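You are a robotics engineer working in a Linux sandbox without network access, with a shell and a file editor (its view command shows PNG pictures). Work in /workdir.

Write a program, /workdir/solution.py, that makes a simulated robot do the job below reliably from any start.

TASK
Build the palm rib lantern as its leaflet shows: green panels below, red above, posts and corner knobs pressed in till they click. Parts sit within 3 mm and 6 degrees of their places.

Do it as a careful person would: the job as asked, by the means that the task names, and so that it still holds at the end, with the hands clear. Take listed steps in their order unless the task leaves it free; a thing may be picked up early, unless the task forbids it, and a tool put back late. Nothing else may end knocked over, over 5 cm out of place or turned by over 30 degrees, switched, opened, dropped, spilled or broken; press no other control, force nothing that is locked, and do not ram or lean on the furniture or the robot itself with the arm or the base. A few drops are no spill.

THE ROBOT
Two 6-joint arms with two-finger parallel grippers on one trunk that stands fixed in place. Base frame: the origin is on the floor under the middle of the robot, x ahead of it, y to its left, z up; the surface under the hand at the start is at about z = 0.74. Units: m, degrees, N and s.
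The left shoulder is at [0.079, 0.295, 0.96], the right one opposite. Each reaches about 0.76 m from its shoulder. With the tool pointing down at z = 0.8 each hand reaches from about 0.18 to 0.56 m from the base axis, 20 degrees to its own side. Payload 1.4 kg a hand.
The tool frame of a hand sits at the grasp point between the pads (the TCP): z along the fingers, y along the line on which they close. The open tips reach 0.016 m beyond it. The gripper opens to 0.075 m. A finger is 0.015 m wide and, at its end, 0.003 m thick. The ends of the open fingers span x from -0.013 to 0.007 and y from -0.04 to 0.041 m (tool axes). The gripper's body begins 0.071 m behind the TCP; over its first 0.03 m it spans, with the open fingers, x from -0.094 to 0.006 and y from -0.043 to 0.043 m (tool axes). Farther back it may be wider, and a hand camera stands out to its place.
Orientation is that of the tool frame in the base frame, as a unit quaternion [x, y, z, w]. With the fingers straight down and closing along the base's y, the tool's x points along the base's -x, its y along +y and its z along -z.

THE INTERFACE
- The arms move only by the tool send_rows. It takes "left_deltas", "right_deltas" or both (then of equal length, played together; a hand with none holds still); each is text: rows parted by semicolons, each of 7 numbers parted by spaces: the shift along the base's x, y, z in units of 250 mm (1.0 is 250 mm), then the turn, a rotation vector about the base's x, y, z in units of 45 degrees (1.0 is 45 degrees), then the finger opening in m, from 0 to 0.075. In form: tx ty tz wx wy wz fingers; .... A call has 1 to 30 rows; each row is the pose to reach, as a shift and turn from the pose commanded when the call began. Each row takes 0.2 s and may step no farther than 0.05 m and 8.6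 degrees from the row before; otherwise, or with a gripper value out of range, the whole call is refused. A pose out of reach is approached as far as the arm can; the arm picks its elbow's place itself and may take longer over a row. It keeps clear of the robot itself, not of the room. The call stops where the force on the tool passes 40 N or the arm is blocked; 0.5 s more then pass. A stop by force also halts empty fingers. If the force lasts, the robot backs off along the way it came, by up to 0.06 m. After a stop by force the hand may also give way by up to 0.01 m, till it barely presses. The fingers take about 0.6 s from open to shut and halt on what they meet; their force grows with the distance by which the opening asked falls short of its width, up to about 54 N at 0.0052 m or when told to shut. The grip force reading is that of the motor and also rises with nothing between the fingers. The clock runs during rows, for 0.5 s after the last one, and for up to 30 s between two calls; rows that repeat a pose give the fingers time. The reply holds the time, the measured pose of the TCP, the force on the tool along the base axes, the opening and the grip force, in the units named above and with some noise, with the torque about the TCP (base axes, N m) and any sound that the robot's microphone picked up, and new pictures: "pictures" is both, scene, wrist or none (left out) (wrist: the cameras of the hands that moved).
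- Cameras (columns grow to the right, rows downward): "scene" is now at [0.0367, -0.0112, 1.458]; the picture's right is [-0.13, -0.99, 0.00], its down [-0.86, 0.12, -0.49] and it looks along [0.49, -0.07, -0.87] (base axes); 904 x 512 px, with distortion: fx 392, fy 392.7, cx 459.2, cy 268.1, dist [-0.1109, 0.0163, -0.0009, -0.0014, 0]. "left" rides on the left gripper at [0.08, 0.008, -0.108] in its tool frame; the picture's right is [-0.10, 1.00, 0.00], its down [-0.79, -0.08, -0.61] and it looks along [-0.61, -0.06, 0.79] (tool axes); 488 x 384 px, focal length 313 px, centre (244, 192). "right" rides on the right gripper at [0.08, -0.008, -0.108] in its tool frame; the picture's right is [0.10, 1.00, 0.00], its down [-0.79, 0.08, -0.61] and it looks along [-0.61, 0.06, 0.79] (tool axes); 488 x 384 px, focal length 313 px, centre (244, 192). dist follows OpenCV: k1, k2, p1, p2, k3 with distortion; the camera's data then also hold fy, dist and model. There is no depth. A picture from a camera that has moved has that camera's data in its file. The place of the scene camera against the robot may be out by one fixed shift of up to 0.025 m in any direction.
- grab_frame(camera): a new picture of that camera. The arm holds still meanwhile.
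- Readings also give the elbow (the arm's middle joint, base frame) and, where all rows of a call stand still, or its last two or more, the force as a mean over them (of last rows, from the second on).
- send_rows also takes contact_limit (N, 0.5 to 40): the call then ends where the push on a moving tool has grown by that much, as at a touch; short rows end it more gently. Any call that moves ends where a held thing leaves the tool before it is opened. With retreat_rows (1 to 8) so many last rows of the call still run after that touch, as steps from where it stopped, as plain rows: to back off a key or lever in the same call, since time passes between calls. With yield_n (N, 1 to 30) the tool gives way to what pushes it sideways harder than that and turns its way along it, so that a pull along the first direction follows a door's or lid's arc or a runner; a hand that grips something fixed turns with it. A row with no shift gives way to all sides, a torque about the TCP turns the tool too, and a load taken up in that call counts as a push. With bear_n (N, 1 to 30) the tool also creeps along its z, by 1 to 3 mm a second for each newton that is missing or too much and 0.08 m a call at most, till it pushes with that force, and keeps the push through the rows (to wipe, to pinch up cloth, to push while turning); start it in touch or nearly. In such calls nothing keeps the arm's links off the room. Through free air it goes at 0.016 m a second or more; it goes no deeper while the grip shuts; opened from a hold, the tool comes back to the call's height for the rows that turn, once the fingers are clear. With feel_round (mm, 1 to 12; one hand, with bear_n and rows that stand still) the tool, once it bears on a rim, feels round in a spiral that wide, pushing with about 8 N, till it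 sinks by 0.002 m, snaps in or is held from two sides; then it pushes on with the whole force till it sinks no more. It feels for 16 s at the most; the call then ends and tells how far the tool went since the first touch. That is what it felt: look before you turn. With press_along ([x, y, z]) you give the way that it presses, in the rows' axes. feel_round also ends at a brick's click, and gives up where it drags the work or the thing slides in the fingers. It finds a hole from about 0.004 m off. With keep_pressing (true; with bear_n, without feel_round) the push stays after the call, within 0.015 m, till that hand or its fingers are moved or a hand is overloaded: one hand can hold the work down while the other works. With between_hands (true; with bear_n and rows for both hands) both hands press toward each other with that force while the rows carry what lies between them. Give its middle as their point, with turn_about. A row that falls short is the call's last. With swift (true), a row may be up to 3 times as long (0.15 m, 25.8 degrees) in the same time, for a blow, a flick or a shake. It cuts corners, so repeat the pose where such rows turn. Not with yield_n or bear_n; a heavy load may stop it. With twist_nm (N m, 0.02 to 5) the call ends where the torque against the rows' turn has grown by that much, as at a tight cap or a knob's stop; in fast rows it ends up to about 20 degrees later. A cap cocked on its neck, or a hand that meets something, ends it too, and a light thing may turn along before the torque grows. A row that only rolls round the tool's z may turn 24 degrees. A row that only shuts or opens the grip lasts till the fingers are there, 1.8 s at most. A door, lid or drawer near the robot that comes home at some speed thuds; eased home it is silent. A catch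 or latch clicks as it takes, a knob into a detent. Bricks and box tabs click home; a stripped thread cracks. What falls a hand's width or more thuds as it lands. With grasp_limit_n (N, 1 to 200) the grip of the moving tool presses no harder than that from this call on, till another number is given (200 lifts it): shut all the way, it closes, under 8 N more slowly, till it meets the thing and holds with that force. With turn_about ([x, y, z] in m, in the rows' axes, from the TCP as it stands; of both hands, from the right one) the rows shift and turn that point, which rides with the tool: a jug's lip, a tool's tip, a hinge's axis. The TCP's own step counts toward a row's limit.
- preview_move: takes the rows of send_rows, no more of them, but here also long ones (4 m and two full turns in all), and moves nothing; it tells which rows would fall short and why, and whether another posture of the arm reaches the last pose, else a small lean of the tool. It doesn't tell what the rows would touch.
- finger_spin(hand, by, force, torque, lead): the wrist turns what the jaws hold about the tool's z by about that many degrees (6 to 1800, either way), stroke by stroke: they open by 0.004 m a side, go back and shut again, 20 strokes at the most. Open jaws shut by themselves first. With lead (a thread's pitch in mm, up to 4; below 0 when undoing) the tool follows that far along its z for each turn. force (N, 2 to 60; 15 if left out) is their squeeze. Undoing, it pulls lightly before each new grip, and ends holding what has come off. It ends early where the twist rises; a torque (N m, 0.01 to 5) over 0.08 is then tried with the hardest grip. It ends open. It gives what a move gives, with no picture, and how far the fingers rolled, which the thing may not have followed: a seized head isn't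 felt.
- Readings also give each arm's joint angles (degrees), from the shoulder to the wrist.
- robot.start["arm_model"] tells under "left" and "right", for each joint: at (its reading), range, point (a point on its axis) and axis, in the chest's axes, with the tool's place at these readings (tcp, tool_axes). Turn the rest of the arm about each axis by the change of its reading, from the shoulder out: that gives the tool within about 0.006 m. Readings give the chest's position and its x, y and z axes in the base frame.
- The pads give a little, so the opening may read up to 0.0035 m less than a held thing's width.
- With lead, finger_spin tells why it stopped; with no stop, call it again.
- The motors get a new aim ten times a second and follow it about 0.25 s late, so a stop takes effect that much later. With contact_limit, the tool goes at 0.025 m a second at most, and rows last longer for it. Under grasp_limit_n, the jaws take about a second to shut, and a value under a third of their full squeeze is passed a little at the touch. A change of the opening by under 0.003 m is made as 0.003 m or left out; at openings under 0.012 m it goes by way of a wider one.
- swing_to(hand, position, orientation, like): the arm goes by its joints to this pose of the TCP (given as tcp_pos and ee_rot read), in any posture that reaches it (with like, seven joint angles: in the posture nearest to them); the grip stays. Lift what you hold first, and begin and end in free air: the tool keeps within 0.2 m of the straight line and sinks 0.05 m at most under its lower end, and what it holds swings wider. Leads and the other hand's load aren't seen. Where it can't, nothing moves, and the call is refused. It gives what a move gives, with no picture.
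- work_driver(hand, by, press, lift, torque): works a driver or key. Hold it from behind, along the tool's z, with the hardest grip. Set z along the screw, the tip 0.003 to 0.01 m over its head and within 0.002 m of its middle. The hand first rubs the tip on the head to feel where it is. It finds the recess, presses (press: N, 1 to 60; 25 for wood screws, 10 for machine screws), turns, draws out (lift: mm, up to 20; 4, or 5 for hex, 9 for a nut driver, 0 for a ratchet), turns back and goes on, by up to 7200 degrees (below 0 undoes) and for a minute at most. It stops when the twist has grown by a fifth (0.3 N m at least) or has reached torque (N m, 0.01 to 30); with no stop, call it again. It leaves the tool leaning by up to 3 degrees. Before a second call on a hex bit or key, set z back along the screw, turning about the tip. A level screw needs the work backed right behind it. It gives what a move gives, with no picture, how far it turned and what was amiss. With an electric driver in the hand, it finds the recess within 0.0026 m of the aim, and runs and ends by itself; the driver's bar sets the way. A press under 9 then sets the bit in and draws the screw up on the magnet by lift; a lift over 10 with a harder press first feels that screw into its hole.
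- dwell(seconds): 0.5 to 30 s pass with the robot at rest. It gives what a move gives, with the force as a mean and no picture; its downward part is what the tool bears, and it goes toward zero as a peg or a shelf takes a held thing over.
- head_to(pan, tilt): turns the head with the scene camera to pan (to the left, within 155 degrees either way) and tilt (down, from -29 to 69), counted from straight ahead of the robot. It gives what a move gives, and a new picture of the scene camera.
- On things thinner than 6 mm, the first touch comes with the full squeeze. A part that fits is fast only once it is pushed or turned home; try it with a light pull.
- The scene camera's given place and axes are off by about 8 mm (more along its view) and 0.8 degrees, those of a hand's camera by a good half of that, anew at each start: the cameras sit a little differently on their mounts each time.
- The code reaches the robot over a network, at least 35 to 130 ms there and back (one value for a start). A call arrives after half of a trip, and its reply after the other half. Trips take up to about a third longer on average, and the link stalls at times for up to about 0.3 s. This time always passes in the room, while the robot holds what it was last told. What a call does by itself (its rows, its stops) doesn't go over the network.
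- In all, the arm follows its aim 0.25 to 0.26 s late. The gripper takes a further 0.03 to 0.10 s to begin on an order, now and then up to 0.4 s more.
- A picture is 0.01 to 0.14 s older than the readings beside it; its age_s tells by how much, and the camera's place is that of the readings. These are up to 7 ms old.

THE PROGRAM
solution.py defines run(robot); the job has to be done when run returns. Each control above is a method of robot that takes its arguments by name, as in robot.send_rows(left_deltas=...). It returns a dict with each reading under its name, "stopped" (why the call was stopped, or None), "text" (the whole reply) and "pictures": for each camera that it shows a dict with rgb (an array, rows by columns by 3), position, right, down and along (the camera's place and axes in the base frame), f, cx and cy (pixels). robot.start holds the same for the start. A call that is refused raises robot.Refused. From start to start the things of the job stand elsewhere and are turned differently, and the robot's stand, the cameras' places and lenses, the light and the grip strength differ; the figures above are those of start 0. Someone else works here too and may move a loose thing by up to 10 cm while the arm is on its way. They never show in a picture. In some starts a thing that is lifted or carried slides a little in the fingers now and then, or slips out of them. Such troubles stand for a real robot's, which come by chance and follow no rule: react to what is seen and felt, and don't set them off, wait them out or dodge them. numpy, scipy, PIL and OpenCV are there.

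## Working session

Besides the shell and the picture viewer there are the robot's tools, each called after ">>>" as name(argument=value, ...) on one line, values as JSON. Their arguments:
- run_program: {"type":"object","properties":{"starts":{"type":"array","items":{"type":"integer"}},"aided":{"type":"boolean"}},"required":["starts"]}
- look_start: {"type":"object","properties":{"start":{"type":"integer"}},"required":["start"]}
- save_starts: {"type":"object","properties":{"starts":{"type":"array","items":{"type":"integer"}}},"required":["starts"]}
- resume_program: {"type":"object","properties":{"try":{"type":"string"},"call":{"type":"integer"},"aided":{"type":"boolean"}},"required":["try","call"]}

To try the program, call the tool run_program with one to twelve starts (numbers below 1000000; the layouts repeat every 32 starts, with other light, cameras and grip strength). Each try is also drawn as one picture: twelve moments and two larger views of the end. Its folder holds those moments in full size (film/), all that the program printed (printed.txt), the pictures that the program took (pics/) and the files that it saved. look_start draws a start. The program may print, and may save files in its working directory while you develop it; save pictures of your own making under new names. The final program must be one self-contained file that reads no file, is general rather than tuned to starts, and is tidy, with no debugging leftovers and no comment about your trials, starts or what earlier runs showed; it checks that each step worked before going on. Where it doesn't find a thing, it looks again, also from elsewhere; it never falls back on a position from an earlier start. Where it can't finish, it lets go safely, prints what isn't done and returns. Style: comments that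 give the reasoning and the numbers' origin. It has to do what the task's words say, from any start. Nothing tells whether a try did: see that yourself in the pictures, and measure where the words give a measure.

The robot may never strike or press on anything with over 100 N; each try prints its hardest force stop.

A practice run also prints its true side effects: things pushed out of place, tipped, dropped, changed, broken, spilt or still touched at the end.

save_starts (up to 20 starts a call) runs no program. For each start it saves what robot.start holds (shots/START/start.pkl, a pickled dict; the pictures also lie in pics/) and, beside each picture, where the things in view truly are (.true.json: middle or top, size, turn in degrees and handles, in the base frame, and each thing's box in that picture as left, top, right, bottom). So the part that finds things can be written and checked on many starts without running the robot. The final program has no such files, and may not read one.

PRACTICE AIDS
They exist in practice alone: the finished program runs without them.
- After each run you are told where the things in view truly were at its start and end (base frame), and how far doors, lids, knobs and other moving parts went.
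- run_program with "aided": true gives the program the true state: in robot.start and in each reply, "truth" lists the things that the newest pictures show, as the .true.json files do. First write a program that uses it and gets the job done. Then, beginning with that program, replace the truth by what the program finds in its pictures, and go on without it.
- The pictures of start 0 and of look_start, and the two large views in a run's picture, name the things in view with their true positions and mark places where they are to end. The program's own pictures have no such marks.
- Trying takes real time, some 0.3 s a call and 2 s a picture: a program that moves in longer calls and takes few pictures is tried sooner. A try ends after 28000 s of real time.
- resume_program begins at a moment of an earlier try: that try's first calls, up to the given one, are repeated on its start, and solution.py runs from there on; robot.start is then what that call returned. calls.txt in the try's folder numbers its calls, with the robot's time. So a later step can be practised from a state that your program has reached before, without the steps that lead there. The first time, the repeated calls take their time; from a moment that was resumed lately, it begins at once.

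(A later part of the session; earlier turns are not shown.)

```bash
cd /workdir && cat src/p1*.py src/p2*.py src/p3*.py
```

```text
"""Builds the palm rib lantern with two arms.

The arms' readings are off by degrees, while the parts fit to about a millimetre.  So the program
keeps a model of the kit and of the robot's own errors in one Kalman filter, and corrects both by
fitting the model's edges to every picture.  Grips and paths are searched against that model.
Each part is looked at before it is taken, in the hand, over its seat and after it is let go.

Poses are 4x4 matrices in the base frame; lengths are in metres and angles in degrees.
"""
import functools
import itertools
import re
from types import SimpleNamespace

import cv2
import numpy as np
from scipy.spatial import ConvexHull
from scipy.spatial.transform import Rotation

MM = 0.001
X, Y, Z = np.eye(3)
TABLE = 0.74


class Trouble(Exception):
    """A step did not work; the message says what was seen or felt."""


# ------------------------------------------------------------------------------------ geometry

def shift(x=0.0, y=0.0, z=0.0):
    x, y, z = np.broadcast_arrays(x, y, z)
    pose = np.tile(np.eye(4), x.shape + (1, 1))
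    pose[..., :3, 3] = np.stack([x, y, z], -1)
    return pose


def turn(axis, degrees):
    """Pose(s) turned about the coordinate axis 'x', 'y' or 'z'."""
    k = "xyz".index(axis)
    i, j = (k + 1) % 3, (k + 2) % 3
    angle = np.radians(degrees)
    pose = np.zeros(np.shape(angle) + (4, 4))
    pose[..., k, k] = pose[..., 3, 3] = 1
    pose[..., i, i] = pose[..., j, j] = np.cos(angle)
    pose[..., j, i] = np.sin(angle)
    pose[..., i, j] = -np.sin(angle)
    return pose


def inverse(pose):
    back = np.zeros_like(pose)
    back[..., :3, :3] = np.swapaxes(pose[..., :3, :3], -1, -2)
    back[..., :3, 3:] = -back[..., :3, :3] @ pose[..., :3, 3:]
    back[..., 3, 3] = 1
    return back


def carry(pose, points):
    """Points (n, 3) taken into the frame in which the pose(s) are given."""
    return points @ np.swapaxes(pose[..., :3, :3], -1, -2) + pose[..., None, :3, 3]


def nudge(twist):
    """Pose(s) from a shift (m) and a rotation vector (rad)."""
    twist = np.asarray(twist, float)
    pose = shift(*np.moveaxis(twist[..., :3], -1, 0))
    pose[..., :3, :3] = Rotation.from_rotvec(twist[..., 3:]).as_matrix()
    return pose


def twist_of(pose):
    return np.concatenate([pose[..., :3, 3], Rotation.from_matrix(pose[..., :3, :3]).as_rotvec()], -1)


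def adjoint(pose):
    """Takes a small twist from a pose's own axes into the axes in which the pose is given."""
    out = np.zeros((6, 6))
    out[:3, :3] = out[3:, 3:] = pose[:3, :3]
    out[:3, 3:] = np.cross(pose[:3, 3], pose[:3, :3].T).T
    return out


def spread(metres, degrees):
    """Six standard deviations of a pose; each half is one number or three."""
    return np.r_[np.ones(3) * metres, np.ones(3) * np.radians(degrees)]


def length(vectors):
    return np.sqrt(np.einsum("...i,...i", vectors, vectors))


def unit(vectors):
    return vectors / np.maximum(length(vectors), 1e-12)[..., None]


def yaw_of(pose):
    return np.degrees(np.arctan2(pose[..., 1, 0], pose[..., 0, 0]))


def tilt_of(pose):
    return np.degrees(np.arccos(np.clip(pose[..., 2, 2], -1, 1)))


def pointing(yaw, pitch):
    """The tool's axes with the fingers down, then swung forward by pitch towards the heading yaw.

    The camera trails behind the fingers, and a larger pitch both lowers it and adds reach.
    """
    return turn("z", yaw) @ turn("y", 180 - np.asarray(pitch, float))


# ---------------------------------------------------------------------------------- kinematics
# Link lengths and joint ranges are those of robot.start["arm_model"]; the arms mirror each other.

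SIDES = {"left": 1, "right": -1}
SHOULDER = np.array([0.06, 0.3, 0.96])
SHOULDER_OFFSET, UPPER_ARM, FOREARM, WRIST_LINK = 0.02, 0.264, np.array([-0.06, 0, 0.245]), 0.074
WRIST_TO_TCP = np.array([0.044, 0, 0.1662])
STRAIGHT_ELBOW = np.degrees(np.arctan2(-FOREARM[0], FOREARM[2]))
# The elbow's range is cut 10 degrees short of straight, where the arm loses control of its reach.
JOINT_RANGE = np.array([[-148, 173], [-88, 118], [STRAIGHT_ELBOW + 10, 175], [-88, 88], [2, 178], [-118, 118]])


def link_poses(sign, joints):
    """Poses of the six links, each at its joint, and of the tool; joints may be (..., 6)."""
    q = np.moveaxis(np.asarray(joints, float), -1, 0)
    steps = [shift(*SHOULDER * [1, sign, 1]) @ turn("z", -sign * q[0]),
             shift(x=SHOULDER_OFFSET) @ turn("y", q[1]),
             shift(z=UPPER_ARM) @ turn("y", q[2]),
             shift(*FOREARM) @ turn("y", q[3]),
             shift(z=WRIST_LINK) @ turn("x", -sign * (q[4] - 90)),
             turn("z", -sign * q[5]),
             shift(*WRIST_TO_TCP)]
    return list(itertools.accumulate(steps, np.matmul))


def tool_pose(sign, joints):
    return link_poses(sign, joints)[-1]


def joint_twists(sign, joints):
    """(6, 6): column i is the tool's twist about the base origin for one radian of joint i."""
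    links = link_poses(sign, joints)[:6]
    own_axes = [-sign * Z, Y, Y, Y, -sign * X, -sign * Z]
    axes = np.array([link[:3, :3] @ axis for link, axis in zip(links, own_axes)])
    return np.c_[np.cross([link[:3, 3] for link in links], axes), axes].T


def joints_for(sign, pose):
    """Elbow-up joint angles for the tool pose(s); NaN where the arm is too short."""
    wrist = pose[..., :3, 3] - pose[..., :3, :3] @ WRIST_TO_TCP - SHOULDER * [1, sign, 1]
    heading = np.degrees(np.arctan2(wrist[..., 1], wrist[..., 0]))
    in_plane = turn("z", -heading) @ pose
    pitch = np.degrees(np.arctan2(in_plane[..., 0, 2], in_plane[..., 2, 2])) % 360
    lean = np.degrees(np.arcsin(np.clip(in_plane[..., 1, 2], -1, 1)))
    roll = yaw_of(turn("x", lean) @ turn("y", -pitch) @ in_plane)
    out = length(wrist[..., :2]) - SHOULDER_OFFSET - WRIST_LINK * np.sin(np.radians(pitch))
    up = wrist[..., 2] - WRIST_LINK * np.cos(np.radians(pitch))
    fore = length(FOREARM)
    cosine = (out ** 2 + up ** 2 - UPPER_ARM ** 2 - fore ** 2) / (2 * UPPER_ARM * fore)
    bend = np.arccos(np.where(np.abs(cosine) <= 1, cosine, np.nan))
    shoulder = np.degrees(np.arctan2(out, up) - np.arctan2(fore * np.sin(bend), UPPER_ARM + fore * np.cos(bend)))
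    elbow = np.degrees(bend) + STRAIGHT_ELBOW
    return np.stack([-sign * heading, shoulder, elbow, pitch - shoulder - elbow, 90 + sign * lean, -sign * roll], -1)


def joint_room(joints):
    """Degrees left to the nearest end of a joint's range."""
    room = np.minimum(joints - JOINT_RANGE[:, 0], JOINT_RANGE[:, 1] - joints).min(-1)
    return np.nan_to_num(room, nan=-90.0)


def gravity_torques(sign, joints):
    """Rough load on each joint (N m).  Only its trend matters: the filter learns the sag per N m."""
    links = link_poses(sign, joints)
    at = [link[:3, 3] for link in links]
    centres = [at[0], (at[1] + at[2]) / 2, (at[2] + at[3]) / 2, (at[3] + at[4]) / 2, at[4],
               carry(links[6], np.array([[-0.04, 0, -0.09]]))[0]]
    weights = np.outer([0, 12, 10, 4.5, 4, 7], -Z)
    carried = np.cumsum(np.c_[weights, np.cross(centres, weights)][::-1], 0)[::-1]
    return (carried * joint_twists(sign, joints).T).sum(1)


# -------------------------------------------------------------------------------------- shapes
# Sizes in this section are in millimetres, measured in close pictures of the kit and the hands.
# A part's origin is the middle of its underside, with z up.

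BLUE, BROWN, PALE, GREEN, RED, LIGHT, DARK = range(7)
FAR = 0.06  # gaps wider than this are not measured
CORNERS = np.array([[1, 1], [-1, 1], [-1, -1], [1, -1]])


class Solid:
    """A convex piece of a thing.  Untraced pieces hide others but give no edges to fit."""

    def __init__(self, corners, colour, traced=True):
        corners = np.asarray(corners, float) * MM
        hull = ConvexHull(corners)
        self.planes, face = np.unique(hull.equations.round(7) + 0.0, axis=0, return_inverse=True)
        self.corners, self.colour, self.traced = corners, colour, traced
        self.centre = (corners.min(0) + corners.max(0)) / 2
        self.radius = length(corners - self.centre).max()
        normals = self.planes[face.ravel(), :3]
        self.edges = [(*corners[np.delete(hull.simplices[i], k)], normals[i], normals[j])
                      for i, around in enumerate(hull.neighbors) for k, j in enumerate(around)
                      if traced and i < j and normals[i] @ normals[j] < 0.9999]

    def contains(self, points):
        return (points @ self.planes[:, :3].T + self.planes[:, 3]).max(1) < 0


def box(*ranges):
    return list(itertools.product(*ranges))


def ring(radius, z, x=0.0, y=0.0, sides=24):
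    """A polygon with the area of the circle."""
    angle = (np.arange(sides) + 0.5) * 2 * np.pi / sides
    radius = radius * np.sqrt(2 * np.pi / sides / np.sin(2 * np.pi / sides))
    return np.c_[x + radius * np.cos(angle), y + radius * np.sin(angle), np.full(sides, z)]


def lathe(*profile, sides=24):
    return np.vstack([ring(radius, z, sides=sides) for radius, z in profile])


def squares(*profile):
    return np.vstack([ring(1, z, sides=4) * [0, 0, 1] + np.c_[CORNERS * half, np.zeros(4)] for half, z in profile])


def block(xs, ys, zs, rounding=0.0):
    """A box to keep clear of, with its upright edges rounded: centre, half sizes and radius."""
    ends = np.array([xs, ys, zs], float)
    return np.r_[ends.mean(1), np.ptp(ends, axis=1) / 2, rounding] * MM


def pillar(radius, zs):
    return block((-radius, radius), (-radius, radius), zs, radius)


def beyond(a, b):
    """The signed distance to a corner, from the signed distances to its two sides."""
    return np.where(np.minimum(a, b) > 0, np.sqrt(a * a + b * b), np.maximum(a, b))


def skin(blocks, spacing):
    """Points spread over the surfaces of the blocks."""
    points = []
    for row in blocks:
        centre, half, rounding = row[:3], row[3:6], row[6]
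        grid = np.array(box(*[np.linspace(-h, h, 2 + int(2 * h / spacing)) for h in half]))
        grid = grid[np.isclose(np.abs(grid), half).any(1)]
        core = np.clip(grid[:, :2], rounding - half[:2], half[:2] - rounding)
        rim = grid[:, :2] - core
        grid[:, :2] = core + unit(rim) * np.minimum(length(rim), rounding)[:, None]
        points.append(grid + centre)
    return np.vstack(points)


class Kind:
    """What a sort of thing looks like (solids, and rims of holes) and what room it takes (blocks).

    turns is the number of turns about z that leave it looking the same; 0 for a round thing.
    """

    def __init__(self, name, solids, blocks=(), rims=(), turns=1, spacing=4.0):
        self.name, self.solids, self.turns, self.colour = name, solids, turns, solids[0].colour
        self.blocks = np.array(blocks).reshape(-1, 7)
        self.radius = max(length(solid.centre) + solid.radius for solid in solids)
        edges = [(*edge, solid) for solid in solids for edge in solid.edges]
        edges += [(a * MM, b * MM, Z, Z, None) for rim in rims for a, b in zip(rim, np.roll(rim, 1, 0))]
        rows = [np.zeros((0, 14))]
        for a, b, one, other, solid in edges:
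            count = int(np.ceil(length(b - a) / (spacing * MM)))
            points = a + np.outer((np.arange(count) + 0.5) / count, b - a)
            # Where another piece carries one of the two faces on, the edge is only a seam.
            for piece in solids:
                for beside in (one - 0.2 * other, other - 0.2 * one):
                    if solid and piece is not solid:
                        points = points[~piece.contains(points + 0.3 * MM * (beside - 0.8 * (one + other) * (one @ other)))]
            crease = solid is None or one @ other < 0.6
            fields = np.r_[(b - a) / count, one, other, (solid or self).colour, crease]
            rows.append(np.c_[points, np.tile(fields, (len(points), 1))])
        rows = np.vstack(rows)
        self.points, self.steps, self.one_face, self.other_face = np.split(rows[:, :12], 4, 1)
        self.colours, self.creases = rows[:, 12].astype(int), rows[:, 13] > 0

    def cloud(self):
        return skin(self.blocks, 9 * MM)

    def bounds(self):
        """The corners of a box round all the blocks."""
        centres, halves = self.blocks[:, :3], self.blocks[:, 3:6]
        return np.array(box(*zip((centres - halves).min(0), (centres + halves).max(0))))

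    def gaps(self, pose, points):
        """Distance from each point to the blocks at this pose; negative inside, infinite far away."""
        gaps, near = np.full(len(points), np.inf), np.arange(len(points))
        for column, corners in zip(points.T, carry(pose, self.bounds).T):
            near = near[np.abs(column[near] - corners.mean()) < np.ptp(corners) / 2 + FAR]
            if not len(near):
                return gaps
        local = carry(inverse(pose), points[near]).T
        least = gaps[near]
        for row in self.blocks:
            x, y, z = np.abs(local - row[:3, None]) - (row[3:6] - [row[6], row[6], 0])[:, None]
            least = np.minimum(least, beyond(beyond(x, y) - row[6], z))
        gaps[near] = least
        return gaps


CLOTH = 0.7  # what stands on the table is seen from this height on
POST_AT, BASE_TOP, RECESS_FLOOR, RECESS_RADIUS = 58, 24, 16, 23.4
TENON, POST_SHOULDER, POST_LENGTH = 15, 137, 160
PANEL_HALF, PANEL_HEIGHT = 53, 60
FRAME_TOP, FRAME_OPENING = 10, 39.7

BASE = Kind("base", [Solid(squares((75, CLOTH), (75, BASE_TOP)), BROWN)], [block((-75, 75), (-75, 75), (0, BASE_TOP))],
            [ring(RECESS_RADIUS, BASE_TOP)] + [squares((6.05, BASE_TOP)) + [*at, 0] for at in CORNERS * POST_AT],
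            turns=4, spacing=5)

FRAME_BARS = [((-75, 75), (FRAME_OPENING, 75)), ((-75, 75), (-75, -FRAME_OPENING)),
              ((FRAME_OPENING, 75), (-FRAME_OPENING, FRAME_OPENING)),
              ((-75, -FRAME_OPENING), (-FRAME_OPENING, FRAME_OPENING))]
FRAME = Kind("top frame", [Solid(box(*bar, (0, FRAME_TOP)), BROWN) for bar in FRAME_BARS],
             [block(*bar, (0, FRAME_TOP)) for bar in FRAME_BARS],
             [ring(4.15, FRAME_TOP, *at, sides=12) for at in CORNERS * POST_AT], turns=4, spacing=5)

# A post is a core with a rib on each corner.  The grooves between the ribs flare at the top.
RIB = np.array(box((3.5, 9), (3.5, 9), (TENON, POST_SHOULDER - 5)) + box((5.7, 9), (5.7, 9), (POST_SHOULDER,)))
POST = Kind("post", [Solid(RIB * [*signs, 1], PALE) for signs in CORNERS]
            + [Solid(squares((4, TENON), (4, POST_SHOULDER)), PALE, traced=False),
               Solid(squares((4.5, 0), (5.8, 2), (5.8, TENON)), PALE),
               Solid(lathe((3.8, POST_SHOULDER), (3.8, POST_LENGTH - 2.5), (1.8, POST_LENGTH), sides=12), PALE)],
            [block((-9, 9), (-9, 9), (TENON, POST_SHOULDER)), block((-6, 6), (-6, 6), (0, TENON)),
             pillar(3.8, (POST_SHOULDER, POST_LENGTH))], turns=4)


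def panel_kind(name, colour):
    """Two stiles and two rails round a band of coloured weave; the length is along x."""
    bars = [((45, PANEL_HALF), (0, PANEL_HEIGHT)), ((-PANEL_HALF, -45), (0, PANEL_HEIGHT)),
< truncated lines 345-481 >
...ness, 0.5 * table, 0.8 * table),
                     step_up(strength, 0.4, 0.25) * step_up(brightness, 0.85 * table, 0.65 * table)]).astype(np.float32)


class Picture:
    def __init__(self, data):
        self.rgb = data["rgb"].astype(np.float32)
        self.shares = colour_shares(self.rgb)
        self.light = np.log(cv2.GaussianBlur(self.rgb.mean(2), (0, 0), 0.6) + 20)[None]
        self.size = np.array(self.rgb.shape[1::-1])
        self.focal = np.array([data["f"], data.get("fy", data["f"])])
        self.centre = np.array([data["cx"], data["cy"]]) - 0.5  # the cameras count from a pixel's corner
        self.distortion = data.get("dist", np.zeros(5))
        self.given = shift(*data["position"])
        self.given[:3, :3] = Rotation.from_matrix(np.c_[data["right"], data["down"], data["along"]]).as_matrix()
        self.blinds = np.zeros((0, 4))  # balls over the arms that stand in the picture

    def project(self, points):
        """Pixels of points in the camera's frame; points behind or far beside it land outside."""
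        depth = np.maximum(points[..., 2], 1e-6)
        x, y = np.clip(points[..., 0] / depth, -1.8, 1.8), np.clip(points[..., 1] / depth, -1.8, 1.8)
        k1, k2, p1, p2, k3 = self.distortion
        if k1:
            r = x * x + y * y
            radial = 1 + r * (k1 + r * (k2 + r * k3))
            x, y = x * radial + 2 * p1 * x * y + p2 * (r + 2 * x * x), y * radial + 2 * p2 * x * y + p1 * (r + 2 * y * y)
        return np.stack([x, y], -1) * self.focal + self.centre

    def shows(self, pixels, border=5):
        return ((pixels > border) & (pixels < self.size - 1 - border)).all(-1)

    def shares_at(self, points, *colours, layers=None):
        """The shares of the given colour classes at the points; 0 outside the picture."""
        pixels = self.project(points)
        u, v = np.moveaxis(np.clip(np.rint(pixels), 0, self.size - 1).astype(int), -1, 0)
        shown = self.shows(pixels, 0)
        return [(self.shares if layers is None else layers)[colour, v, u] * shown for colour in colours]

    def covered(self, things, camera):
        """Mask of the pixels that these things account for, with a rim of one pixel."""
        mask = np.zeros(self.rgb.shape[:2], np.uint8)
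        for thing in things:
            for solid in thing.kind.solids:
                corners = carry(inverse(camera) @ thing.pose, solid.corners)
                if corners[:, 2].min() > 0.01:
                    cv2.fillConvexPoly(mask, cv2.convexHull(np.rint(self.project(corners)).astype(np.int32)), 1)
        return cv2.dilate(mask, np.ones((3, 3), np.uint8))

    def border(self, own, behind, inner, outer):
        """How much the pairs of points look like a thing of one class ending before another.

        Deep shade and a grazing view take the colour out of wood, so the end of the background
        counts as much as the end of the thing's colour; both together count most.
        """
        own_in, behind_in = self.shares_at(inner, own, behind)
        own_out, behind_out = self.shares_at(outer, own, behind)
        ends, begins = own_in * (1 - own_out), behind_out * (1 - behind_in)
        return 0.65 * (ends + begins) - 0.3 * ends * begins

    def contrast(self, inner, outer):
        """How much the pairs of points differ in brightness, from 0 to 1."""
        one, other = (self.shares_at(points, 0, layers=self.light)[0] for points in (inner, outer))
        return step_up(np.abs(one - other), 0.05, 0.5) * (one * other > 0)

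    def colour(self, points):
        """Interpolated RGB at points of shape (rows, columns, 3)."""
        return cv2.remap(self.rgb, self.project(points).astype(np.float32), None, cv2.INTER_LINEAR,
                         borderMode=cv2.BORDER_REPLICATE)


def first_hits(things, eye, targets):
    """Casts rays from the eye through the targets.

    Returns how far each gets, as a share of the way to its target, and the colour and the index
    of the thing that it meets (-1 for none).
    """
    way, colour, met = np.full(len(targets), np.inf), np.full(len(targets), -1), np.full(len(targets), -1)
    for index, thing in enumerate(things):
        to_local = inverse(thing.pose)
        origin = carry(to_local, eye[None])[0]
        rays = carry(to_local, targets) - origin
        heading = unit(rays)
        if not (length(np.cross(heading, origin)) < thing.kind.radius).any():
            continue
        for solid in thing.kind.solids:
            near = np.flatnonzero(length(np.cross(heading, solid.centre - origin)) < solid.radius)
            rate = rays[near] @ solid.planes[:, :3].T + 1e-12
            crossing = -(solid.planes[:, :3] @ origin + solid.planes[:, 3]) / rate
            enters, leaves = np.where(rate < 0, crossing, 0).max(1), np.where(rate > 0, crossing, np.inf).min(1)
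            hit = (enters < leaves) & (enters < way[near])
            way[near[hit]], colour[near[hit]], met[near[hit]] = enters[hit], solid.colour, index
    return way, colour, met


def behind_balls(balls, eye, targets):
    """Whether the way from the eye to each target passes through one of the balls."""
    rays, centres = targets - eye, balls[:, :3] - eye
    nearest = np.clip(rays @ centres.T / (rays ** 2).sum(1)[:, None], 0, 1)
    return (length(nearest[..., None] * rays[:, None] - centres) < balls[:, 3]).any(1)


def edge_frames(kind, eyes, focal):
    """For eye(s) in the kind's frame: which edge samples are outline, which are creases facing the
    eye, and the step in space that moves each of them outward by one pixel."""
    view = kind.points - eyes[..., None, :]
    one, other = (view * kind.one_face).sum(-1) < 0, (view * kind.other_face).sum(-1) < 0
    out = unit(np.cross(kind.steps, view))
    out *= np.where((out * (kind.one_face + kind.other_face)).sum(-1) < 0, -1, 1)[..., None]
    return one != other, one & other & kind.creases, out * length(view)[..., None] / focal


class Outline:
    """The edge samples of a thing that a camera should see, in the thing's own frame.

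    Samples are 'bold' where the colour class changes across the edge: those cannot be taken for a
    shadow's edge, so they alone decide whether the thing is there.
    """

    def __init__(self, thing, others, picture, camera):
        kind, pose = thing.kind, thing.pose
        seen = inverse(camera) @ pose
        eye = inverse(seen)[:3, 3]
        outline, crease, out = edge_frames(kind, eye, picture.focal[0])
        keep = np.flatnonzero((outline | crease) & picture.shows(picture.project(carry(seen, kind.points))))
        points, out = kind.points[keep], out[keep]
        lifted = points + 0.3 * MM * unit(kind.one_face + kind.other_face)[keep]
        probes = carry(pose, np.vstack([lifted, points - 1.5 * out, points + 2.5 * out]))
        things = [thing] + [other for other in others if other is not thing]
        way, colour, met = (a.reshape(3, -1) for a in first_hits(things, camera[:3, 3], probes))
        clear = (way[0] > 0.995) & ((way[1:] > 0.99) | (met[1:] == 0)).all(0)
        clear &= ~behind_balls(picture.blinds, camera[:3, 3], probes[:len(keep)])
        bold = outline[keep] & (colour[1] == kind.colours[keep]) & (colour[2] != colour[1])
        steps = kind.steps[keep]
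        pixels = length(np.cross(steps, unit(points - eye))) / length(out)
        self.points, self.out, self.bold = points[clear], out[clear], bold[clear]
        self.along = unit(steps[clear]) * length(self.out)[:, None]
        self.colours, self.pixels = kind.colours[keep][clear], pixels[clear]
        self.behind = np.where(colour[2] < 0, BLUE, colour[2])[clear]

    def telling(self):
        return self.pixels[self.bold].sum() + 0.2 * self.pixels.sum() > 25

    def search(self, picture, seen, covariance, rng):
        """The twist within the covariance that best lays the edges on changes of colour or brightness.

        Random guesses are drawn ever closer round the best ones, with ever finer probes.
        """
        bold, faint = (rng.permutation(np.flatnonzero(self.bold == flag))[:count] for flag, count in ((True, 100), (False, 50)))
        weight = min(0.6 * self.pixels[~self.bold].sum() / self.pixels[self.bold].sum(), 0.5) / max(len(faint), 1)
        values, vectors = np.linalg.eigh(covariance)
        root = vectors * np.sqrt(np.maximum(values, 0))
        mean, scatter = np.zeros(6), 1.4 * np.eye(6)
        for _ in range(6):
            draws = np.vstack([mean, mean + rng.standard_normal((1200, 6)) @ scatter.T])
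            poses = seen @ nudge(draws @ root.T)
            probe = np.clip(self.doubt(root @ scatter @ scatter.T @ root.T) / 4, 1.8, 8)
            across_bold, across_faint = ([carry(poses, self.points[chosen] + side * probe * self.out[chosen])
                                          for side in (-1, 1)] for chosen in (bold, faint))
            score = picture.border(self.colours[bold], self.behind[bold], *across_bold).mean(1)
            score += weight * picture.contrast(*across_faint).sum(1)
            best = draws[np.argsort((draws ** 2).sum(1) / 2 - 60 * score)[:30]]
            mean = best[0]
            scatter = np.linalg.cholesky(0.8 * np.cov(best.T) + 0.1 * scatter @ scatter.T)
        return root @ mean

    def slopes(self):
        """Pixels by which each sample moves outward, per unit of the thing's twist."""
        gradient = self.out / (self.out ** 2).sum(1)[:, None]
        return np.c_[gradient, np.cross(self.points, gradient)]

    def doubt(self, covariance):
        """How many pixels the less certain edges may be off."""
        slopes = self.slopes()
        return np.sqrt(np.percentile(((slopes @ covariance) * slopes).sum(1), 80))

    def match(self, picture, seen, reach):
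        """Each sample's offset to the likeliest edge within reach (pixels), and whether it has one."""
        steps = np.arange(-reach - 0.5, reach + 0.6, 0.5)
        lines = self.points[:, None] + self.out[:, None] * steps[:, None]

        def moved(by):
            return carry(seen, lines + by[:, None])

        middle = sum(picture.colour(moved(self.along * k + self.out * 0.5))
                     - picture.colour(moved(self.along * k - self.out * 0.5)) for k in (-1.2, 0, 1.2)) / 3
        slope = length(middle)
        contrast = slope / (picture.colour(moved(0 * self.out)).mean(2) + 40)
        border = picture.border(self.colours[:, None], self.behind[:, None], moved(-1.8 * self.out), moved(2.2 * self.out))
        score = np.minimum(contrast, 0.4) * np.where(self.bold[:, None], np.maximum(border, 0.05), 0.3)
        before, peak, after = slope[:, :-2], slope[:, 1:-1], slope[:, 2:]
        score = score[:, 1:-1] * ((peak >= before) & (peak > after))
        rows, best = np.arange(len(lines)), (score * np.exp(-(steps[1:-1] / reach) ** 2)).argmax(1)
        between = 0.25 * (before - after) / np.minimum(before - 2 * peak + after, -1e-6)
        return steps[best + 1] + between[rows, best], score[rows, best] > 0.025

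    def fit(self, picture, seen, covariance, twist):
        """Refines the twist.  Returns it, the normal equations of the edges, and the share that fits."""
        slopes = self.slopes()
        # Neighbouring samples err alike, so every 12 pixels of edge count as one look good to 0.4 pixels.
        worth = np.minimum(self.pixels / 12, 1) / 0.4 ** 2 * np.where(self.bold, 1, 0.5)
        for reach, tolerance in ((4, 2.0), (3, 1.2), (2, 0.8), (2, 0.8)):
            offsets, found = self.match(picture, seen @ nudge(twist), reach)
            wanted = offsets + slopes @ twist
            for _ in range(3):
                weights = found * worth / (1 + ((wanted - slopes @ twist) / tolerance) ** 2) ** 2
                information, pull = slopes.T * weights @ slopes, slopes.T * weights @ wanted
                twist = covariance @ np.linalg.solve(np.eye(6) + information @ covariance, pull)
        fits = found & (np.abs(wanted - slopes @ twist) < 1.2)
        return twist, information, pull, np.average(fits, weights=self.pixels * np.where(self.bold, 1, 0.1))


def propose(kind, rests, picture, camera, known, area):
    """Likely poses of a kind of thing on the table, best first, each with a score from 0 to 1.

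    rests are the ways in which it may lie at the origin, area the ranges of x and y.  A pose scores
    where its outline parts the thing's colour from the table's, or from a thing that is known.
    """
    (_, width, size), to_camera = np.sort(np.ptp(kind.cloud, axis=0)), inverse(camera)
    tile = max(0.048, size / 2)
    covered = picture.covered(known, camera)
    layers = np.stack([picture.shares[kind.colour] * (1 - covered), np.maximum(picture.shares[BLUE], 0.5 * covered), covered])
    within = np.array(box(*[np.arange(-tile / 2, tile / 2, max(0.004, size / 35))] * 2, [0]))
    found = []
    for centre in np.array(box(*[np.arange(low + tile / 2, high + tile / 2, tile) for low, high in area], [TABLE])):
        # Most tiles can be passed over, as they show too little of the colour for the thing's size.
        around = within[:, None] * max(1.5, 1.2 * size / tile) + centre + np.outer([0, 0.5, 1], Z) * min(size, 0.03)
        if picture.shares_at(carry(to_camera, around), 0, layers=layers)[0].mean() < min(0.2, 8 * size * width):
            continue
        for rest in rests:
            pose = shift(*centre) @ rest
            outline = Outline(SimpleNamespace(kind=kind, pose=pose), [], picture, camera)
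            chosen = np.flatnonzero(outline.bold & (outline.colours == kind.colour) & (outline.behind == BLUE))
            chosen = chosen[::1 + len(chosen) // 50]
            if len(chosen) < 6:
                continue
            # From close by, the probes must still span the 4 mm between the places that are tried.
            probe = unit(outline.out[chosen]) * np.maximum(length(outline.out[chosen]) * (3 if size > 0.07 else 1.5), 2 * MM)[:, None]
            inner, outer = (carry(to_camera, carry(pose, outline.points[chosen] + k * probe) + within[:, None])
                            for k in (-1, 1.3))
            own, hidden = picture.shares_at(inner, 0, 2, layers=layers)
            table, = picture.shares_at(outer, 1, layers=layers)
            weights = outline.pixels[chosen] + 1e-6
            # What known things hide counts neither way, up to a half of the outline.
            scores = (own * table) @ weights / np.maximum((1 - hidden) @ weights, weights.sum() / 2)
            found.append((scores.max(), shift(*within[scores.argmax()]) @ pose))
    best = []
    for score, pose in sorted(found, key=lambda pair: -pair[0]):
        # One edge that reaches into the picture would fit almost anywhere.
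        shown = picture.shows(picture.project(carry(to_camera @ pose, kind.cloud))).mean() > 0.6
        if shown and all(length(pose[:2, 3] - other[:2, 3]) > 0.02 or pose[:3, 2] @ other[:3, 2] < 0.9 for _, other in best):
            best.append((score, pose))
    return best
```

```bash
cd /workdir && sed -n 155,275p src/p2*.py; sed -n 1,30p src/p3*.py
```

```text
               Solid(lathe((3.8, POST_SHOULDER), (3.8, POST_LENGTH - 2.5), (1.8, POST_LENGTH), sides=12), PALE)],
            [block((-9, 9), (-9, 9), (TENON, POST_SHOULDER)), block((-6, 6), (-6, 6), (0, TENON)),
             pillar(3.8, (POST_SHOULDER, POST_LENGTH))], turns=4)


def panel_kind(name, colour):
    """Two stiles and two rails round a band of coloured weave; the length is along x."""
    bars = [((45, PANEL_HALF), (0, PANEL_HEIGHT)), ((-PANEL_HALF, -45), (0, PANEL_HEIGHT)),
            ((-45, 45), (0, 7)), ((-45, 45), (PANEL_HEIGHT - 7, PANEL_HEIGHT))]
    solids = [Solid(box(xs, (-3, 3), zs), PALE) for xs, zs in bars]
    solids.append(Solid(box((-45, 45), (-1.5, 1.5), (17, 43)), colour, traced=False))
    return Kind(name, solids, [block((-PANEL_HALF, PANEL_HALF), (-3, 3), (0, PANEL_HEIGHT))], turns=2)


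PANELS = {GREEN: panel_kind("green panel", GREEN), RED: panel_kind("red panel", RED)}

CUP_FLOOR = 4
CUP = Kind("cup", [Solid(lathe((22.3, 20.6), (22.3, 21.6)), LIGHT), Solid(lathe((22, 0), (22, 20.6)), BLUE, traced=False)],
           [pillar(22.5, (0, 22))], [ring(19.3, 21.6)], turns=0)
CANDLE = Kind("candle", [Solid(lathe((18, 0), (18, 42.2)), LIGHT),
                         Solid(lathe((2.6, 42.2), (3.9, 48), (3.4, 53), (0.7, 61.5), sides=12), PALE)],
              [pillar(18, (0, 43)), pillar(4, (43, 62))], turns=0)
KNOB = Kind("knob", [Solid(lathe((10, 0), (10.3, 16.8), (8.4, 21), (4.4, 24), (1, 25), sides=20), BROWN)],
            [pillar(10.5, (0, 25))], turns=0)
ROOF_PLUG = 8
ROOF = Kind("roof", [Solid(squares((45, ROOF_PLUG), (45, 11.6), (6, 32.6)), PALE),
                     Solid(lathe((10.5, 31), (10.5, 48), (8.5, 50), sides=20), BROWN),
                     Solid(squares((38, 0), (38, ROOF_PLUG)), PALE, traced=False)],
            [block((-45, 45), (-45, 45), (0, 14)), block((-32, 32), (-32, 32), (14, 22)),
             block((-18, 18), (-18, 18), (22, 30)), pillar(10.5, (30, 50))], turns=4)

# How the parts that can fall over lie at the origin.
LYING = {kind: shift(z=radius * MM) @ turn(axis, 90) @ shift(z=-middle * MM) for kind, radius, axis, middle in
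         [(POST, 9, "y", 80), (KNOB, 10.3, "y", 12), (CANDLE, 18, "y", 21), (PANELS[GREEN], 3, "x", 30),
          (PANELS[RED], 3, "x", 30)]}

# The racks, and where the posts and the panels stand in them.
POST_RACK = Kind("post rack", [Solid(box((-30, 30), (-100, 100), (CLOTH, 24)), PALE)],
                 [block((-30, 30), (-100, 100), (0, 24))], turns=2, spacing=5)
POST_SLOTS = [shift(0, y * MM, 9 * MM) for y in (75, 25, -25, -75)]
PANEL_ROWS = (-75, -25, 25, 75)
RACK_PIECES = [((-100, 100), (-125, 125), (CLOTH, 6))] + [((x + a, x + b), (-125, 125), (6, 21))
                                                      for x in PANEL_ROWS for a, b in ((-12.2, -4.2), (4.2, 12.2))]
PANEL_RACK = Kind("panel rack", [Solid(box(*piece), PALE) for piece in RACK_PIECES],
                  [block((-100, 100), (-125, 125), (0, 22))], turns=2, spacing=8)
PANEL_SLOTS = [shift(x * MM, y * MM, 6 * MM) @ turn("z", 90) for x in PANEL_ROWS for y in (-64, 64)]
SLOT_DEPTH = 15 * MM  # in both racks
RACKED = (POST, *PANELS.values())


def obstacle(name, blocks):
    """Something that is only to be kept clear of."""
    return Kind(name, [Solid(box((0, 1), (0, 1), (-9, -8)), LIGHT, traced=False)], blocks)


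# The robot's own deck with the head's mast and the arms' feet.  The deck also hides things near it.
TRUNK = [block((-150, 90), (-90, 90), (850, 1600))] + [block((5, 115), (y - 55, y + 55), (850, 1020), 55) for y in (-300, 300)]
DECK = obstacle("deck", [block((-300, 169), (-450, 450), (790, 856))] + TRUNK)
DECK_FRONT = Kind("deck", [Solid(box((60, 173), (y, y + 130), (785, 858)), DARK, traced=False)
                           for y in range(-455, 455, 130)])  # in pieces, as the lens bends its long edge
# By preview_move, the robot stops a hand that it reads as 16 mm from these blocks.
KEEP_OUT, KEEP_OUT_GAP = obstacle("deck", [block((-300, 155), (-450, 450), (790, 850))] + TRUNK), 16 * MM
LANTERN = obstacle("lantern", [block((-75, 75), (-75, 75), (0, 181))])  # the room that it will take


def filled(holder, contents):
    """A rack or the base with its contents (kinds and poses) as one thing, to be found by that outline."""
    pieces = [Solid(carry(pose, solid.corners) / MM, solid.colour, solid.traced)
              for kind, pose in contents for solid in kind.solids]
    return Kind(holder.name, holder.solids + pieces, holder.blocks, turns=holder.turns, spacing=8) if pieces else holder


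# A finger is a blade, here the one on the +y side with the hand shut.  Each section gives z, the x
# of the far edge, and the y of the inner and the outer face; the edge next to the camera is straight.
FINGER_EDGE = 6.0
FINGER_SECTIONS = [(13.8, -6.3, 0, 2.8), (-12.8, -29.2, 0.75, 7.5), (-49.4, -62.4, 3.4, 22.8), (-61, -75, 4, 23.5)]
# Only the fingers' last 16 mm close flat on a thing; this is the middle of that patch.
GRIP_POINT = np.array([-1, 0, 8]) * MM


def finger_kind(side):
    cuts = [np.array(box((far, FINGER_EDGE), (inner, outer), (z,))) * [1, side, 1]
            for z, far, inner, outer in FINGER_SECTIONS]
    carriage = np.array(box((-94, 6), (-38, 24), (-70, -60))) * [1, side, 1]
    return Kind("finger", [Solid(np.vstack(cuts[:2]), DARK), Solid(np.vstack(cuts[1:3]), DARK),
                           Solid(np.vstack(cuts[2:]), DARK, traced=False), Solid(carriage, DARK, traced=False)],
                spacing=2)


FINGERS = {side: finger_kind(side) for side in (1, -1)}


@functools.lru_cache(64)
def hand_balls(sign, opening):
    """Balls (x, y, z, radius) in the tool frame that fill out the hand with its camera."""
    depths, far, inner, outer = np.array(FINGER_SECTIONS)[::-1].T
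    finger = [(x, np.interp(z, depths, face), z)
              for z in np.r_[16, 12:-61:-6] for face in (inner, outer)  # the tips touch 16 mm out, as is stated
              for x in np.linspace(np.interp(z, depths, far) - 1, 7, 3 + int(-np.interp(z, depths, far) / 9))]
    finger += box(np.linspace(-94, 6, 11), np.linspace(-38, 24, 7), [-60]) + box([-94, -85, -75], [4, 14, 24], [-52])
    finger = np.array(finger) * MM + Y * opening / 2
    points = np.vstack([finger, finger * [1, -1, 1], skin([block((-94, 6), (-52, 52), (-100, -70))], 0.02)])
    stalk = [(x, 8 * sign * (x + 20) / 100, -125 + 0.17 * (x + 20), 7) for x in range(-20, 70, 10)]
    balls = [(80, 8 * sign, -108, 21), (-44, 0, -115, 33), (-44, 0, -145, 33), (-85, 0, -105, 20)] + stalk
    return np.vstack([np.c_[points, np.zeros(len(points))], np.array(balls) * MM])


def link_balls(sign, joints):
    """Balls (..., n, 4) along the forearm, round the wrist and its motor, and roughly over the hand."""
    links = link_poses(sign, joints)
    local = [(2, np.outer(np.linspace(0, 1, 7), FOREARM), 0.048),
             (3, np.array([[0, 0, 0.04], [0, 0, WRIST_LINK], [-0.055, 0, WRIST_LINK]]), 0.042),
             (6, np.array([[-0.044, 0, -0.13], [-0.044, 0.03, -0.07], [-0.044, -0.03, -0.07], [-0.01, 0, -0.02],
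                           [0.06, 0, -0.11]]), 0.05)]
    centres = np.concatenate([carry(links[index], points) for index, points, _ in local], -2)
    radii = np.concatenate([np.full(len(points), radius) for _, points, radius in local])
    return np.concatenate([centres, np.broadcast_to(radii[:, None], centres.shape[:-1] + (1,))], -1)


# -------------------------------------------------------------------------------------- vision

def step_up(value, low, high):
    return np.clip((value - low) / (high - low), 0, 1)


def colour_shares(rgb):
    """How well each pixel fits each colour class, from 0 to 1.

    In the plane of log(R/G) and log(G/B) a material keeps its direction from light to shade: red
    weave lies at 15 degrees, brown wood at 40, pale wood at 68, green weave at 112, the table at 220.
    """
    smooth = cv2.GaussianBlur(rgb, (0, 0), 0.6)
    logs = np.log(smooth + 6)
    a, b = logs[..., 0] - logs[..., 1], logs[..., 1] - logs[..., 2]
    hue, strength = np.degrees(np.arctan2(b, a) + np.pi / 3) % 360 - 60, np.hypot(a, b)
    brightness = smooth.mean(2)

    def hues(low, high, least):
        return step_up(hue, low - 4, low + 4) * step_up(hue, high + 4, high - 4) * step_up(strength, least / 2, least * 1.5)

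    blue = hues(185, 260, 0.12)
    table = np.median(brightness[blue > 0.9]) if (blue > 0.9).mean() > 0.01 else 130.0
    grey = step_up(strength, 0.3, 0.15)
    return np.stack([blue, hues(-10, 52, 0.12), hues(52, 90, 0.22), hues(90, 150, 0.25), hues(-10, 28, 0.3),
                     grey * (1 - blue) * step_up(brightness, 0.5 * table, 0.8 * table),
                     step_up(strength, 0.4, 0.25) * step_up(brightness, 0.85 * table, 0.65 * table)]).astype(np.float32)
```

```bash
cd /workdir && cat src/p4*.py
```

```text
# ---------------------------------------------------------------------------- the world's model

class Estimate:
    """Something with unknowns in the filter; slots says where they lie in its state."""

    def __init__(self, world, deviations):
        self.world = world
        self.slots = slice(len(world.covariance), len(world.covariance) + len(deviations))
        world.covariance = np.pad(world.covariance, (0, len(deviations)))
        world.estimates.append(self)
        self.loosen(deviations)

    def loosen(self, deviations):
        self.world.covariance[self.slots, self.slots] += np.diag(np.square(deviations))

    def forget(self, deviations):
        self.world.covariance[self.slots] = self.world.covariance[:, self.slots] = 0
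        self.loosen(deviations)


class Thing(Estimate):
    """A rigid thing that rides on its parent: a rack, the base, a hand, a finger's arm or nothing."""

    def __init__(self, world, kind, local, deviations, parent=None):
        super().__init__(world, deviations)
        self.kind, self.local, self.parent = kind, local, parent
        world.things.append(self)

    @property
    def pose(self):
        return self.local if self.parent is None else self.parent.pose @ self.local

    def jacobian(self):
        """(6, states): the twist of the pose, about the base origin, per error of the state."""
        out = np.zeros((6, len(self.world.covariance))) if self.parent is None else self.parent.jacobian()
        out[:, self.slots] += adjoint(self.pose)
        return out

    def correct(self, change):
        self.local = self.local @ nudge(change)

    def hand_over(self, parent):
        """Gives the thing another parent, and keeps what is known of where it is."""
        pose, before = self.pose, self.jacobian()
        change = np.eye(len(self.world.covariance))
        change[self.slots] = adjoint(inverse(pose)) @ (before if parent is None else before - parent.jacobian())
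        self.world.covariance = change @ self.world.covariance @ change.T
        self.parent, self.local = parent, pose if parent is None else inverse(parent.pose) @ pose

    def loosen_about(self, frame, deviations):
        """Allows for a further twist, with these deviations in the axes of the given pose."""
        root = adjoint(inverse(self.pose) @ frame) * deviations
        self.world.covariance[self.slots, self.slots] += root @ root.T

    def let_slide(self, metres, degrees):
        """Allows for a further slide and turn on the table."""
        self.loosen_about(shift(*self.pose[:3, 3]), on_table(metres, degrees))

    def put(self, parent, local, deviations):
        self.parent, self.local = parent, local
        self.forget(deviations)


class Camera(Estimate):
    """A camera whose given pose is off by an unknown twist; it rides on an arm or on the head."""

    def __init__(self, world, deviations, arm=None):
        super().__init__(world, deviations)
        self.arm, self.error, self.given = arm, np.eye(4), np.eye(4)

    @property
    def pose(self):
        pose = self.given @ self.error
        return pose if self.arm is None else self.arm.pose @ pose

    def jacobian(self):
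        out = np.zeros((6, len(self.world.covariance))) if self.arm is None else self.arm.jacobian()
        out[:, self.slots] += adjoint(self.pose)
        return out

    def correct(self, change):
        self.error = self.error @ nudge(change)


class Linkage(Estimate):
    """Where an arm's tool truly is.

    Each true joint angle is its reading plus an offset, a sag that grows with the load, backlash
    on the side that it came from, and a small drift that fades as the arm moves on.  The arm's
    stand also leans and sits a little off.  The priors are the spread seen in calibrations.
    """

    SAG, BACKLASH = np.array([0, 0.05, 0.05, 0.5, 0.6, 0]), np.array([0.12, 0.02, 0, 0.01, 0.01, 0.02])
    DRIFT = np.array([0.04, 0.04, 0.04, 0.06, 0.06, 0.06])
    DEVIATIONS = np.r_[[1.8, 1, 1, 2.5, 2.5, 2.5], [0, 0.08, 0.08, 0.3, 0.5, 0], [0.05] + [0.03] * 5, DRIFT,
                       spread(4 * MM, [0.7, 0.7, 0])]

    def __init__(self, world, side):
        super().__init__(world, self.DEVIATIONS)
        self.side, self.sign = side, SIDES[side]
        self.errors = np.r_[np.zeros(6), self.SAG, self.BACKLASH, np.zeros(6)]
        self.shoulder = self.leaning = shift(*SHOULDER * [1, self.sign, 1])
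        self.read, self.slack = None, np.zeros(6)
        self.camera = Camera(world, spread([3.2 * MM, 3.2 * MM, 6.5 * MM], 0.27), self)
        self.fingers = [Thing(world, kind, np.eye(4), np.zeros(6), self) for kind in FINGERS.values()]

    def error_terms(self, joints, slack):
        return np.hstack([np.eye(6), np.diag(gravity_torques(self.sign, joints)), np.diag(slack), np.eye(6)])

    def reading_for(self, joints):
        return joints - self.error_terms(joints, np.zeros(6)) @ self.errors

    def pose_at(self, joints):
        return self.stand @ tool_pose(self.sign, joints)

    def joints_at(self, pose):
        return joints_for(self.sign, inverse(self.stand) @ pose)

    def as_read(self, joints):
        """Like reading_for(), but rough and for many postures at once."""
        return joints - self.joints + self.read

    def room(self, joints):
        """Degrees left to the nearest end of a joint's range, which holds for its reading."""
        return joint_room(self.as_read(joints))

    def correct(self, change):
        self.errors = self.errors + change[:24]
        self.leaning = self.leaning @ nudge(change[24:])
        self.stand = self.leaning @ inverse(self.shoulder)
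        self.joints = self.read + self.error_terms(self.read, self.slack) @ self.errors
        self.pose = self.pose_at(self.joints)

    def jacobian(self):
        out = np.zeros((6, len(self.world.covariance)))
        by_joint = adjoint(self.stand) @ joint_twists(self.sign, self.joints)
        out[:, self.slots] = np.c_[by_joint @ np.radians(self.error_terms(self.read, self.slack)), adjoint(self.leaning)]
        return out

    def take_readings(self, reply):
        self.opening = reply[self.side + "_opening"]
        for side, finger in zip(FINGERS, self.fingers):
            finger.local = shift(y=side * self.opening / 2)
        axes = Rotation.from_quat(reply[self.side + "_ee_rot"]).as_matrix()
        self.take_pose(reply[self.side + "_tcp_pos"], axes, np.delete(reply[self.side + "_joint angles"], 2))

    def take_pose(self, position, axes, coarse_joints):
        """The joints are worked out from the tool's pose, which is given with more digits."""
        self.read_pose = shift(*position)
        self.read_pose[:3, :3] = axes
        read = joints_for(self.sign, self.read_pose)
        if not joint_room(read) > -5:
            read = coarse_joints
        if self.read is not None:
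            moved = read - self.read
            self.slack = np.clip(self.slack - moved / self.BACKLASH[0], -1, 1)
            self.fade(np.exp(-np.maximum(np.abs(moved) - 0.12, 0).sum() / 25))  # 0.12: the readings' rounding
        self.read = read
        self.correct(np.zeros(30))

    def fade(self, kept, deviations=DRIFT):
        """Keeps only this share of what was known of the drift."""
        drift, kept = slice(self.slots.start + 18, self.slots.start + 24), kept * np.ones(6)
        self.errors = self.errors * np.r_[np.ones(18), kept]
        self.world.covariance[drift] *= kept[:, None]
        self.world.covariance[:, drift] *= kept
        self.world.covariance[drift, drift] += np.diag((1 - kept ** 2) * deviations ** 2)


class World:
    """One extended Kalman filter over the robot's errors and the poses of all things."""

    # What the shapes' models and the pictures' edges cannot be trusted below.
    FLOOR = np.diag(spread(0.15 * MM, 0.08) ** 2)

    def __init__(self):
        self.covariance, self.estimates, self.things = np.zeros((0, 0)), [], []
        self.rng = np.random.default_rng(0)

    def relative(self, thing, other):
        """Jacobian and covariance of a thing's twist, in its own axes, against something else."""
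        jacobian = adjoint(inverse(thing.pose)) @ (thing.jacobian() - other.jacobian())
        return jacobian, jacobian @ self.covariance @ jacobian.T

    def steer(self, thing, other, twist, information, pull):
        """Moves all estimates to agree with a sighting of the thing, off by about this twist against
        the other.  Returns by how much the covariance may shrink for it."""
        measured = inverse(other.pose) @ thing.pose @ nudge(twist)
        total = np.zeros(len(self.covariance))
        for _ in range(3):  # the first errors are degrees, too large for one linear step
            jacobian, covariance = self.relative(thing, other)
            gain = self.covariance @ jacobian.T @ np.linalg.inv(np.eye(6) + information @ (covariance + self.FLOOR))
            left = twist_of(inverse(thing.pose) @ other.pose @ measured)
            change = gain @ (pull + information @ (left + jacobian @ total - twist)) - total
            total += change
            for estimate in self.estimates:
                estimate.correct(change[estimate.slots])
        return gain @ information @ (jacobian @ self.covariance)

    def absorb(self, *sighting):
        shrunk = self.covariance - self.steer(*sighting)
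        self.covariance = (shrunk + shrunk.T) / 2

    def snapshot(self):
        return self.covariance.copy(), [dict(vars(estimate)) for estimate in self.estimates]

    def restore(self, snapshot):
        self.covariance = snapshot[0].copy()
        for estimate, fields in zip(self.estimates, snapshot[1]):
            vars(estimate).update(fields)

    def observe(self, thing, picture, camera, enough=0.55, doubt=np.inf):
        """Fits a thing in a picture and learns from it if enough of its edges fit.

        Returns the share that fits, or None if too little of the thing should be in view, or if its
        edges are more pixels in doubt than given.
        """
        outline = Outline(thing, self.things, picture, camera.pose)
        covariance = self.relative(thing, camera)[1] + self.FLOOR
        if not outline.telling() or outline.doubt(covariance) > doubt:
            return None
        seen, twist = inverse(camera.pose) @ thing.pose, np.zeros(6)
        if outline.doubt(covariance) > 1.5 and outline.bold.sum() >= 4:
            twist = outline.search(picture, seen, covariance, self.rng)
            # What hides what is worked out anew, with all else moved as that find suggests.
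            before, firm = self.snapshot(), np.linalg.inv(self.FLOOR)
            self.steer(thing, camera, twist, firm, firm @ twist)
            outline = Outline(thing, self.things, picture, camera.pose)
            self.restore(before)
            if not outline.telling():
                return None
        twist, information, pull, share = outline.fit(picture, seen, covariance, twist)
        if twist @ np.linalg.solve(covariance, twist) > 60:  # far beyond what was thought possible
            share = 0.0
        if share >= enough:
            self.absorb(thing, camera, twist, information, pull)
        return share

    def evidence(self, thing, picture, camera):
        """How much more the picture's colours are as with the thing than as without it, from -1 to 1.

        None if it would make next to no difference.
        """
        cloud, eye = thing.kind.cloud, camera.pose[:3, 3]
        points = carry(thing.pose, cloud + 0.2 * (cloud.mean(0) - cloud))
        way, own, _ = first_hits([thing], eye, points)
        other_way, other, _ = first_hits([known for known in self.things if known is not thing], eye, points)
        other, seen = np.where(other < 0, BLUE, other), carry(inverse(camera.pose), points)
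        tells = (way < other_way) & (own != other) & picture.shows(picture.project(seen))
        tells &= ~behind_balls(picture.blinds, eye, points)
        if tells.mean() < 0.1:
            return None
        with_it, without = picture.shares_at(seen[tells], own[tells], other[tells])
        return (with_it - without).mean()

    def locate(self, thing, rests, picture, camera, area, enough=0.55, shunned=()):
        """Looks all over the area, but for the shunned places, for a thing on the table; True if it is there."""
        before = self.snapshot()
        known = [other for other in self.things if other is not thing]
        tried = []
        guesses = [(score, pose) for score, pose in propose(thing.kind, rests, picture, camera.pose, known, area)
                   if score > 0.25 and all(length(pose[:3, 3] - place) > 0.015 for place in shunned)]
        lies = tilt_of(rests).max() > 45
        for score, pose in guesses[:12 if lies else 4]:
            # The guess says where it is for this camera; where it is on the table is left open.
            level = adjoint(inverse(pose) @ shift(*pose[:3, 3]))
            thing.put(None, pose, np.zeros(6))
            self.covariance[thing.slots, thing.slots] = level @ np.diag(on_table(0.1, 4 * (len(rests) > 1) + 4 * lies) ** 2) @ level.T
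            back = np.linalg.inv(level)
            self.absorb(thing, camera, np.zeros(6), back.T @ np.diag([1, 1, 0, 0, 0, 0]) @ back / (4 * MM) ** 2, np.zeros(6))
            share = self.observe(thing, picture, camera)
            if share is None:  # mostly hidden, so the colours alone must do
                share = 0.55 * (score > 0.6)
            if share >= enough:
                tried.append((share + score + (self.evidence(thing, picture, camera) or 0), self.snapshot()))
            self.restore(before)
        if tried:
            self.restore(max(tried, key=lambda pair: pair[0])[1])
        return bool(tried)


def on_table(metres, degrees):
    """Deviations of a thing that stands on the table, so can only slide and turn."""
    return spread([metres, metres, 0.1 * MM], [0.05, 0.05, degrees])


def upright(kind):
    """The ways in which a kind can stand, in steps of 7.5 degrees."""
    return turn("z", np.arange(-180, 180, 7.5) / kind.turns)[::kind.turns] if kind.turns else np.eye(4)[None]


def fallen(kind):
    """The ways in which a part can come to rest after a fall; only a post cannot stay standing."""
    step = 7.5 if kind.turns else 20
    lying = turn("z", np.arange(0, 180 if kind in PANELS.values() else 360, step)) @ LYING[kind]
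    return lying if kind is POST else np.vstack([upright(kind), lying])
```

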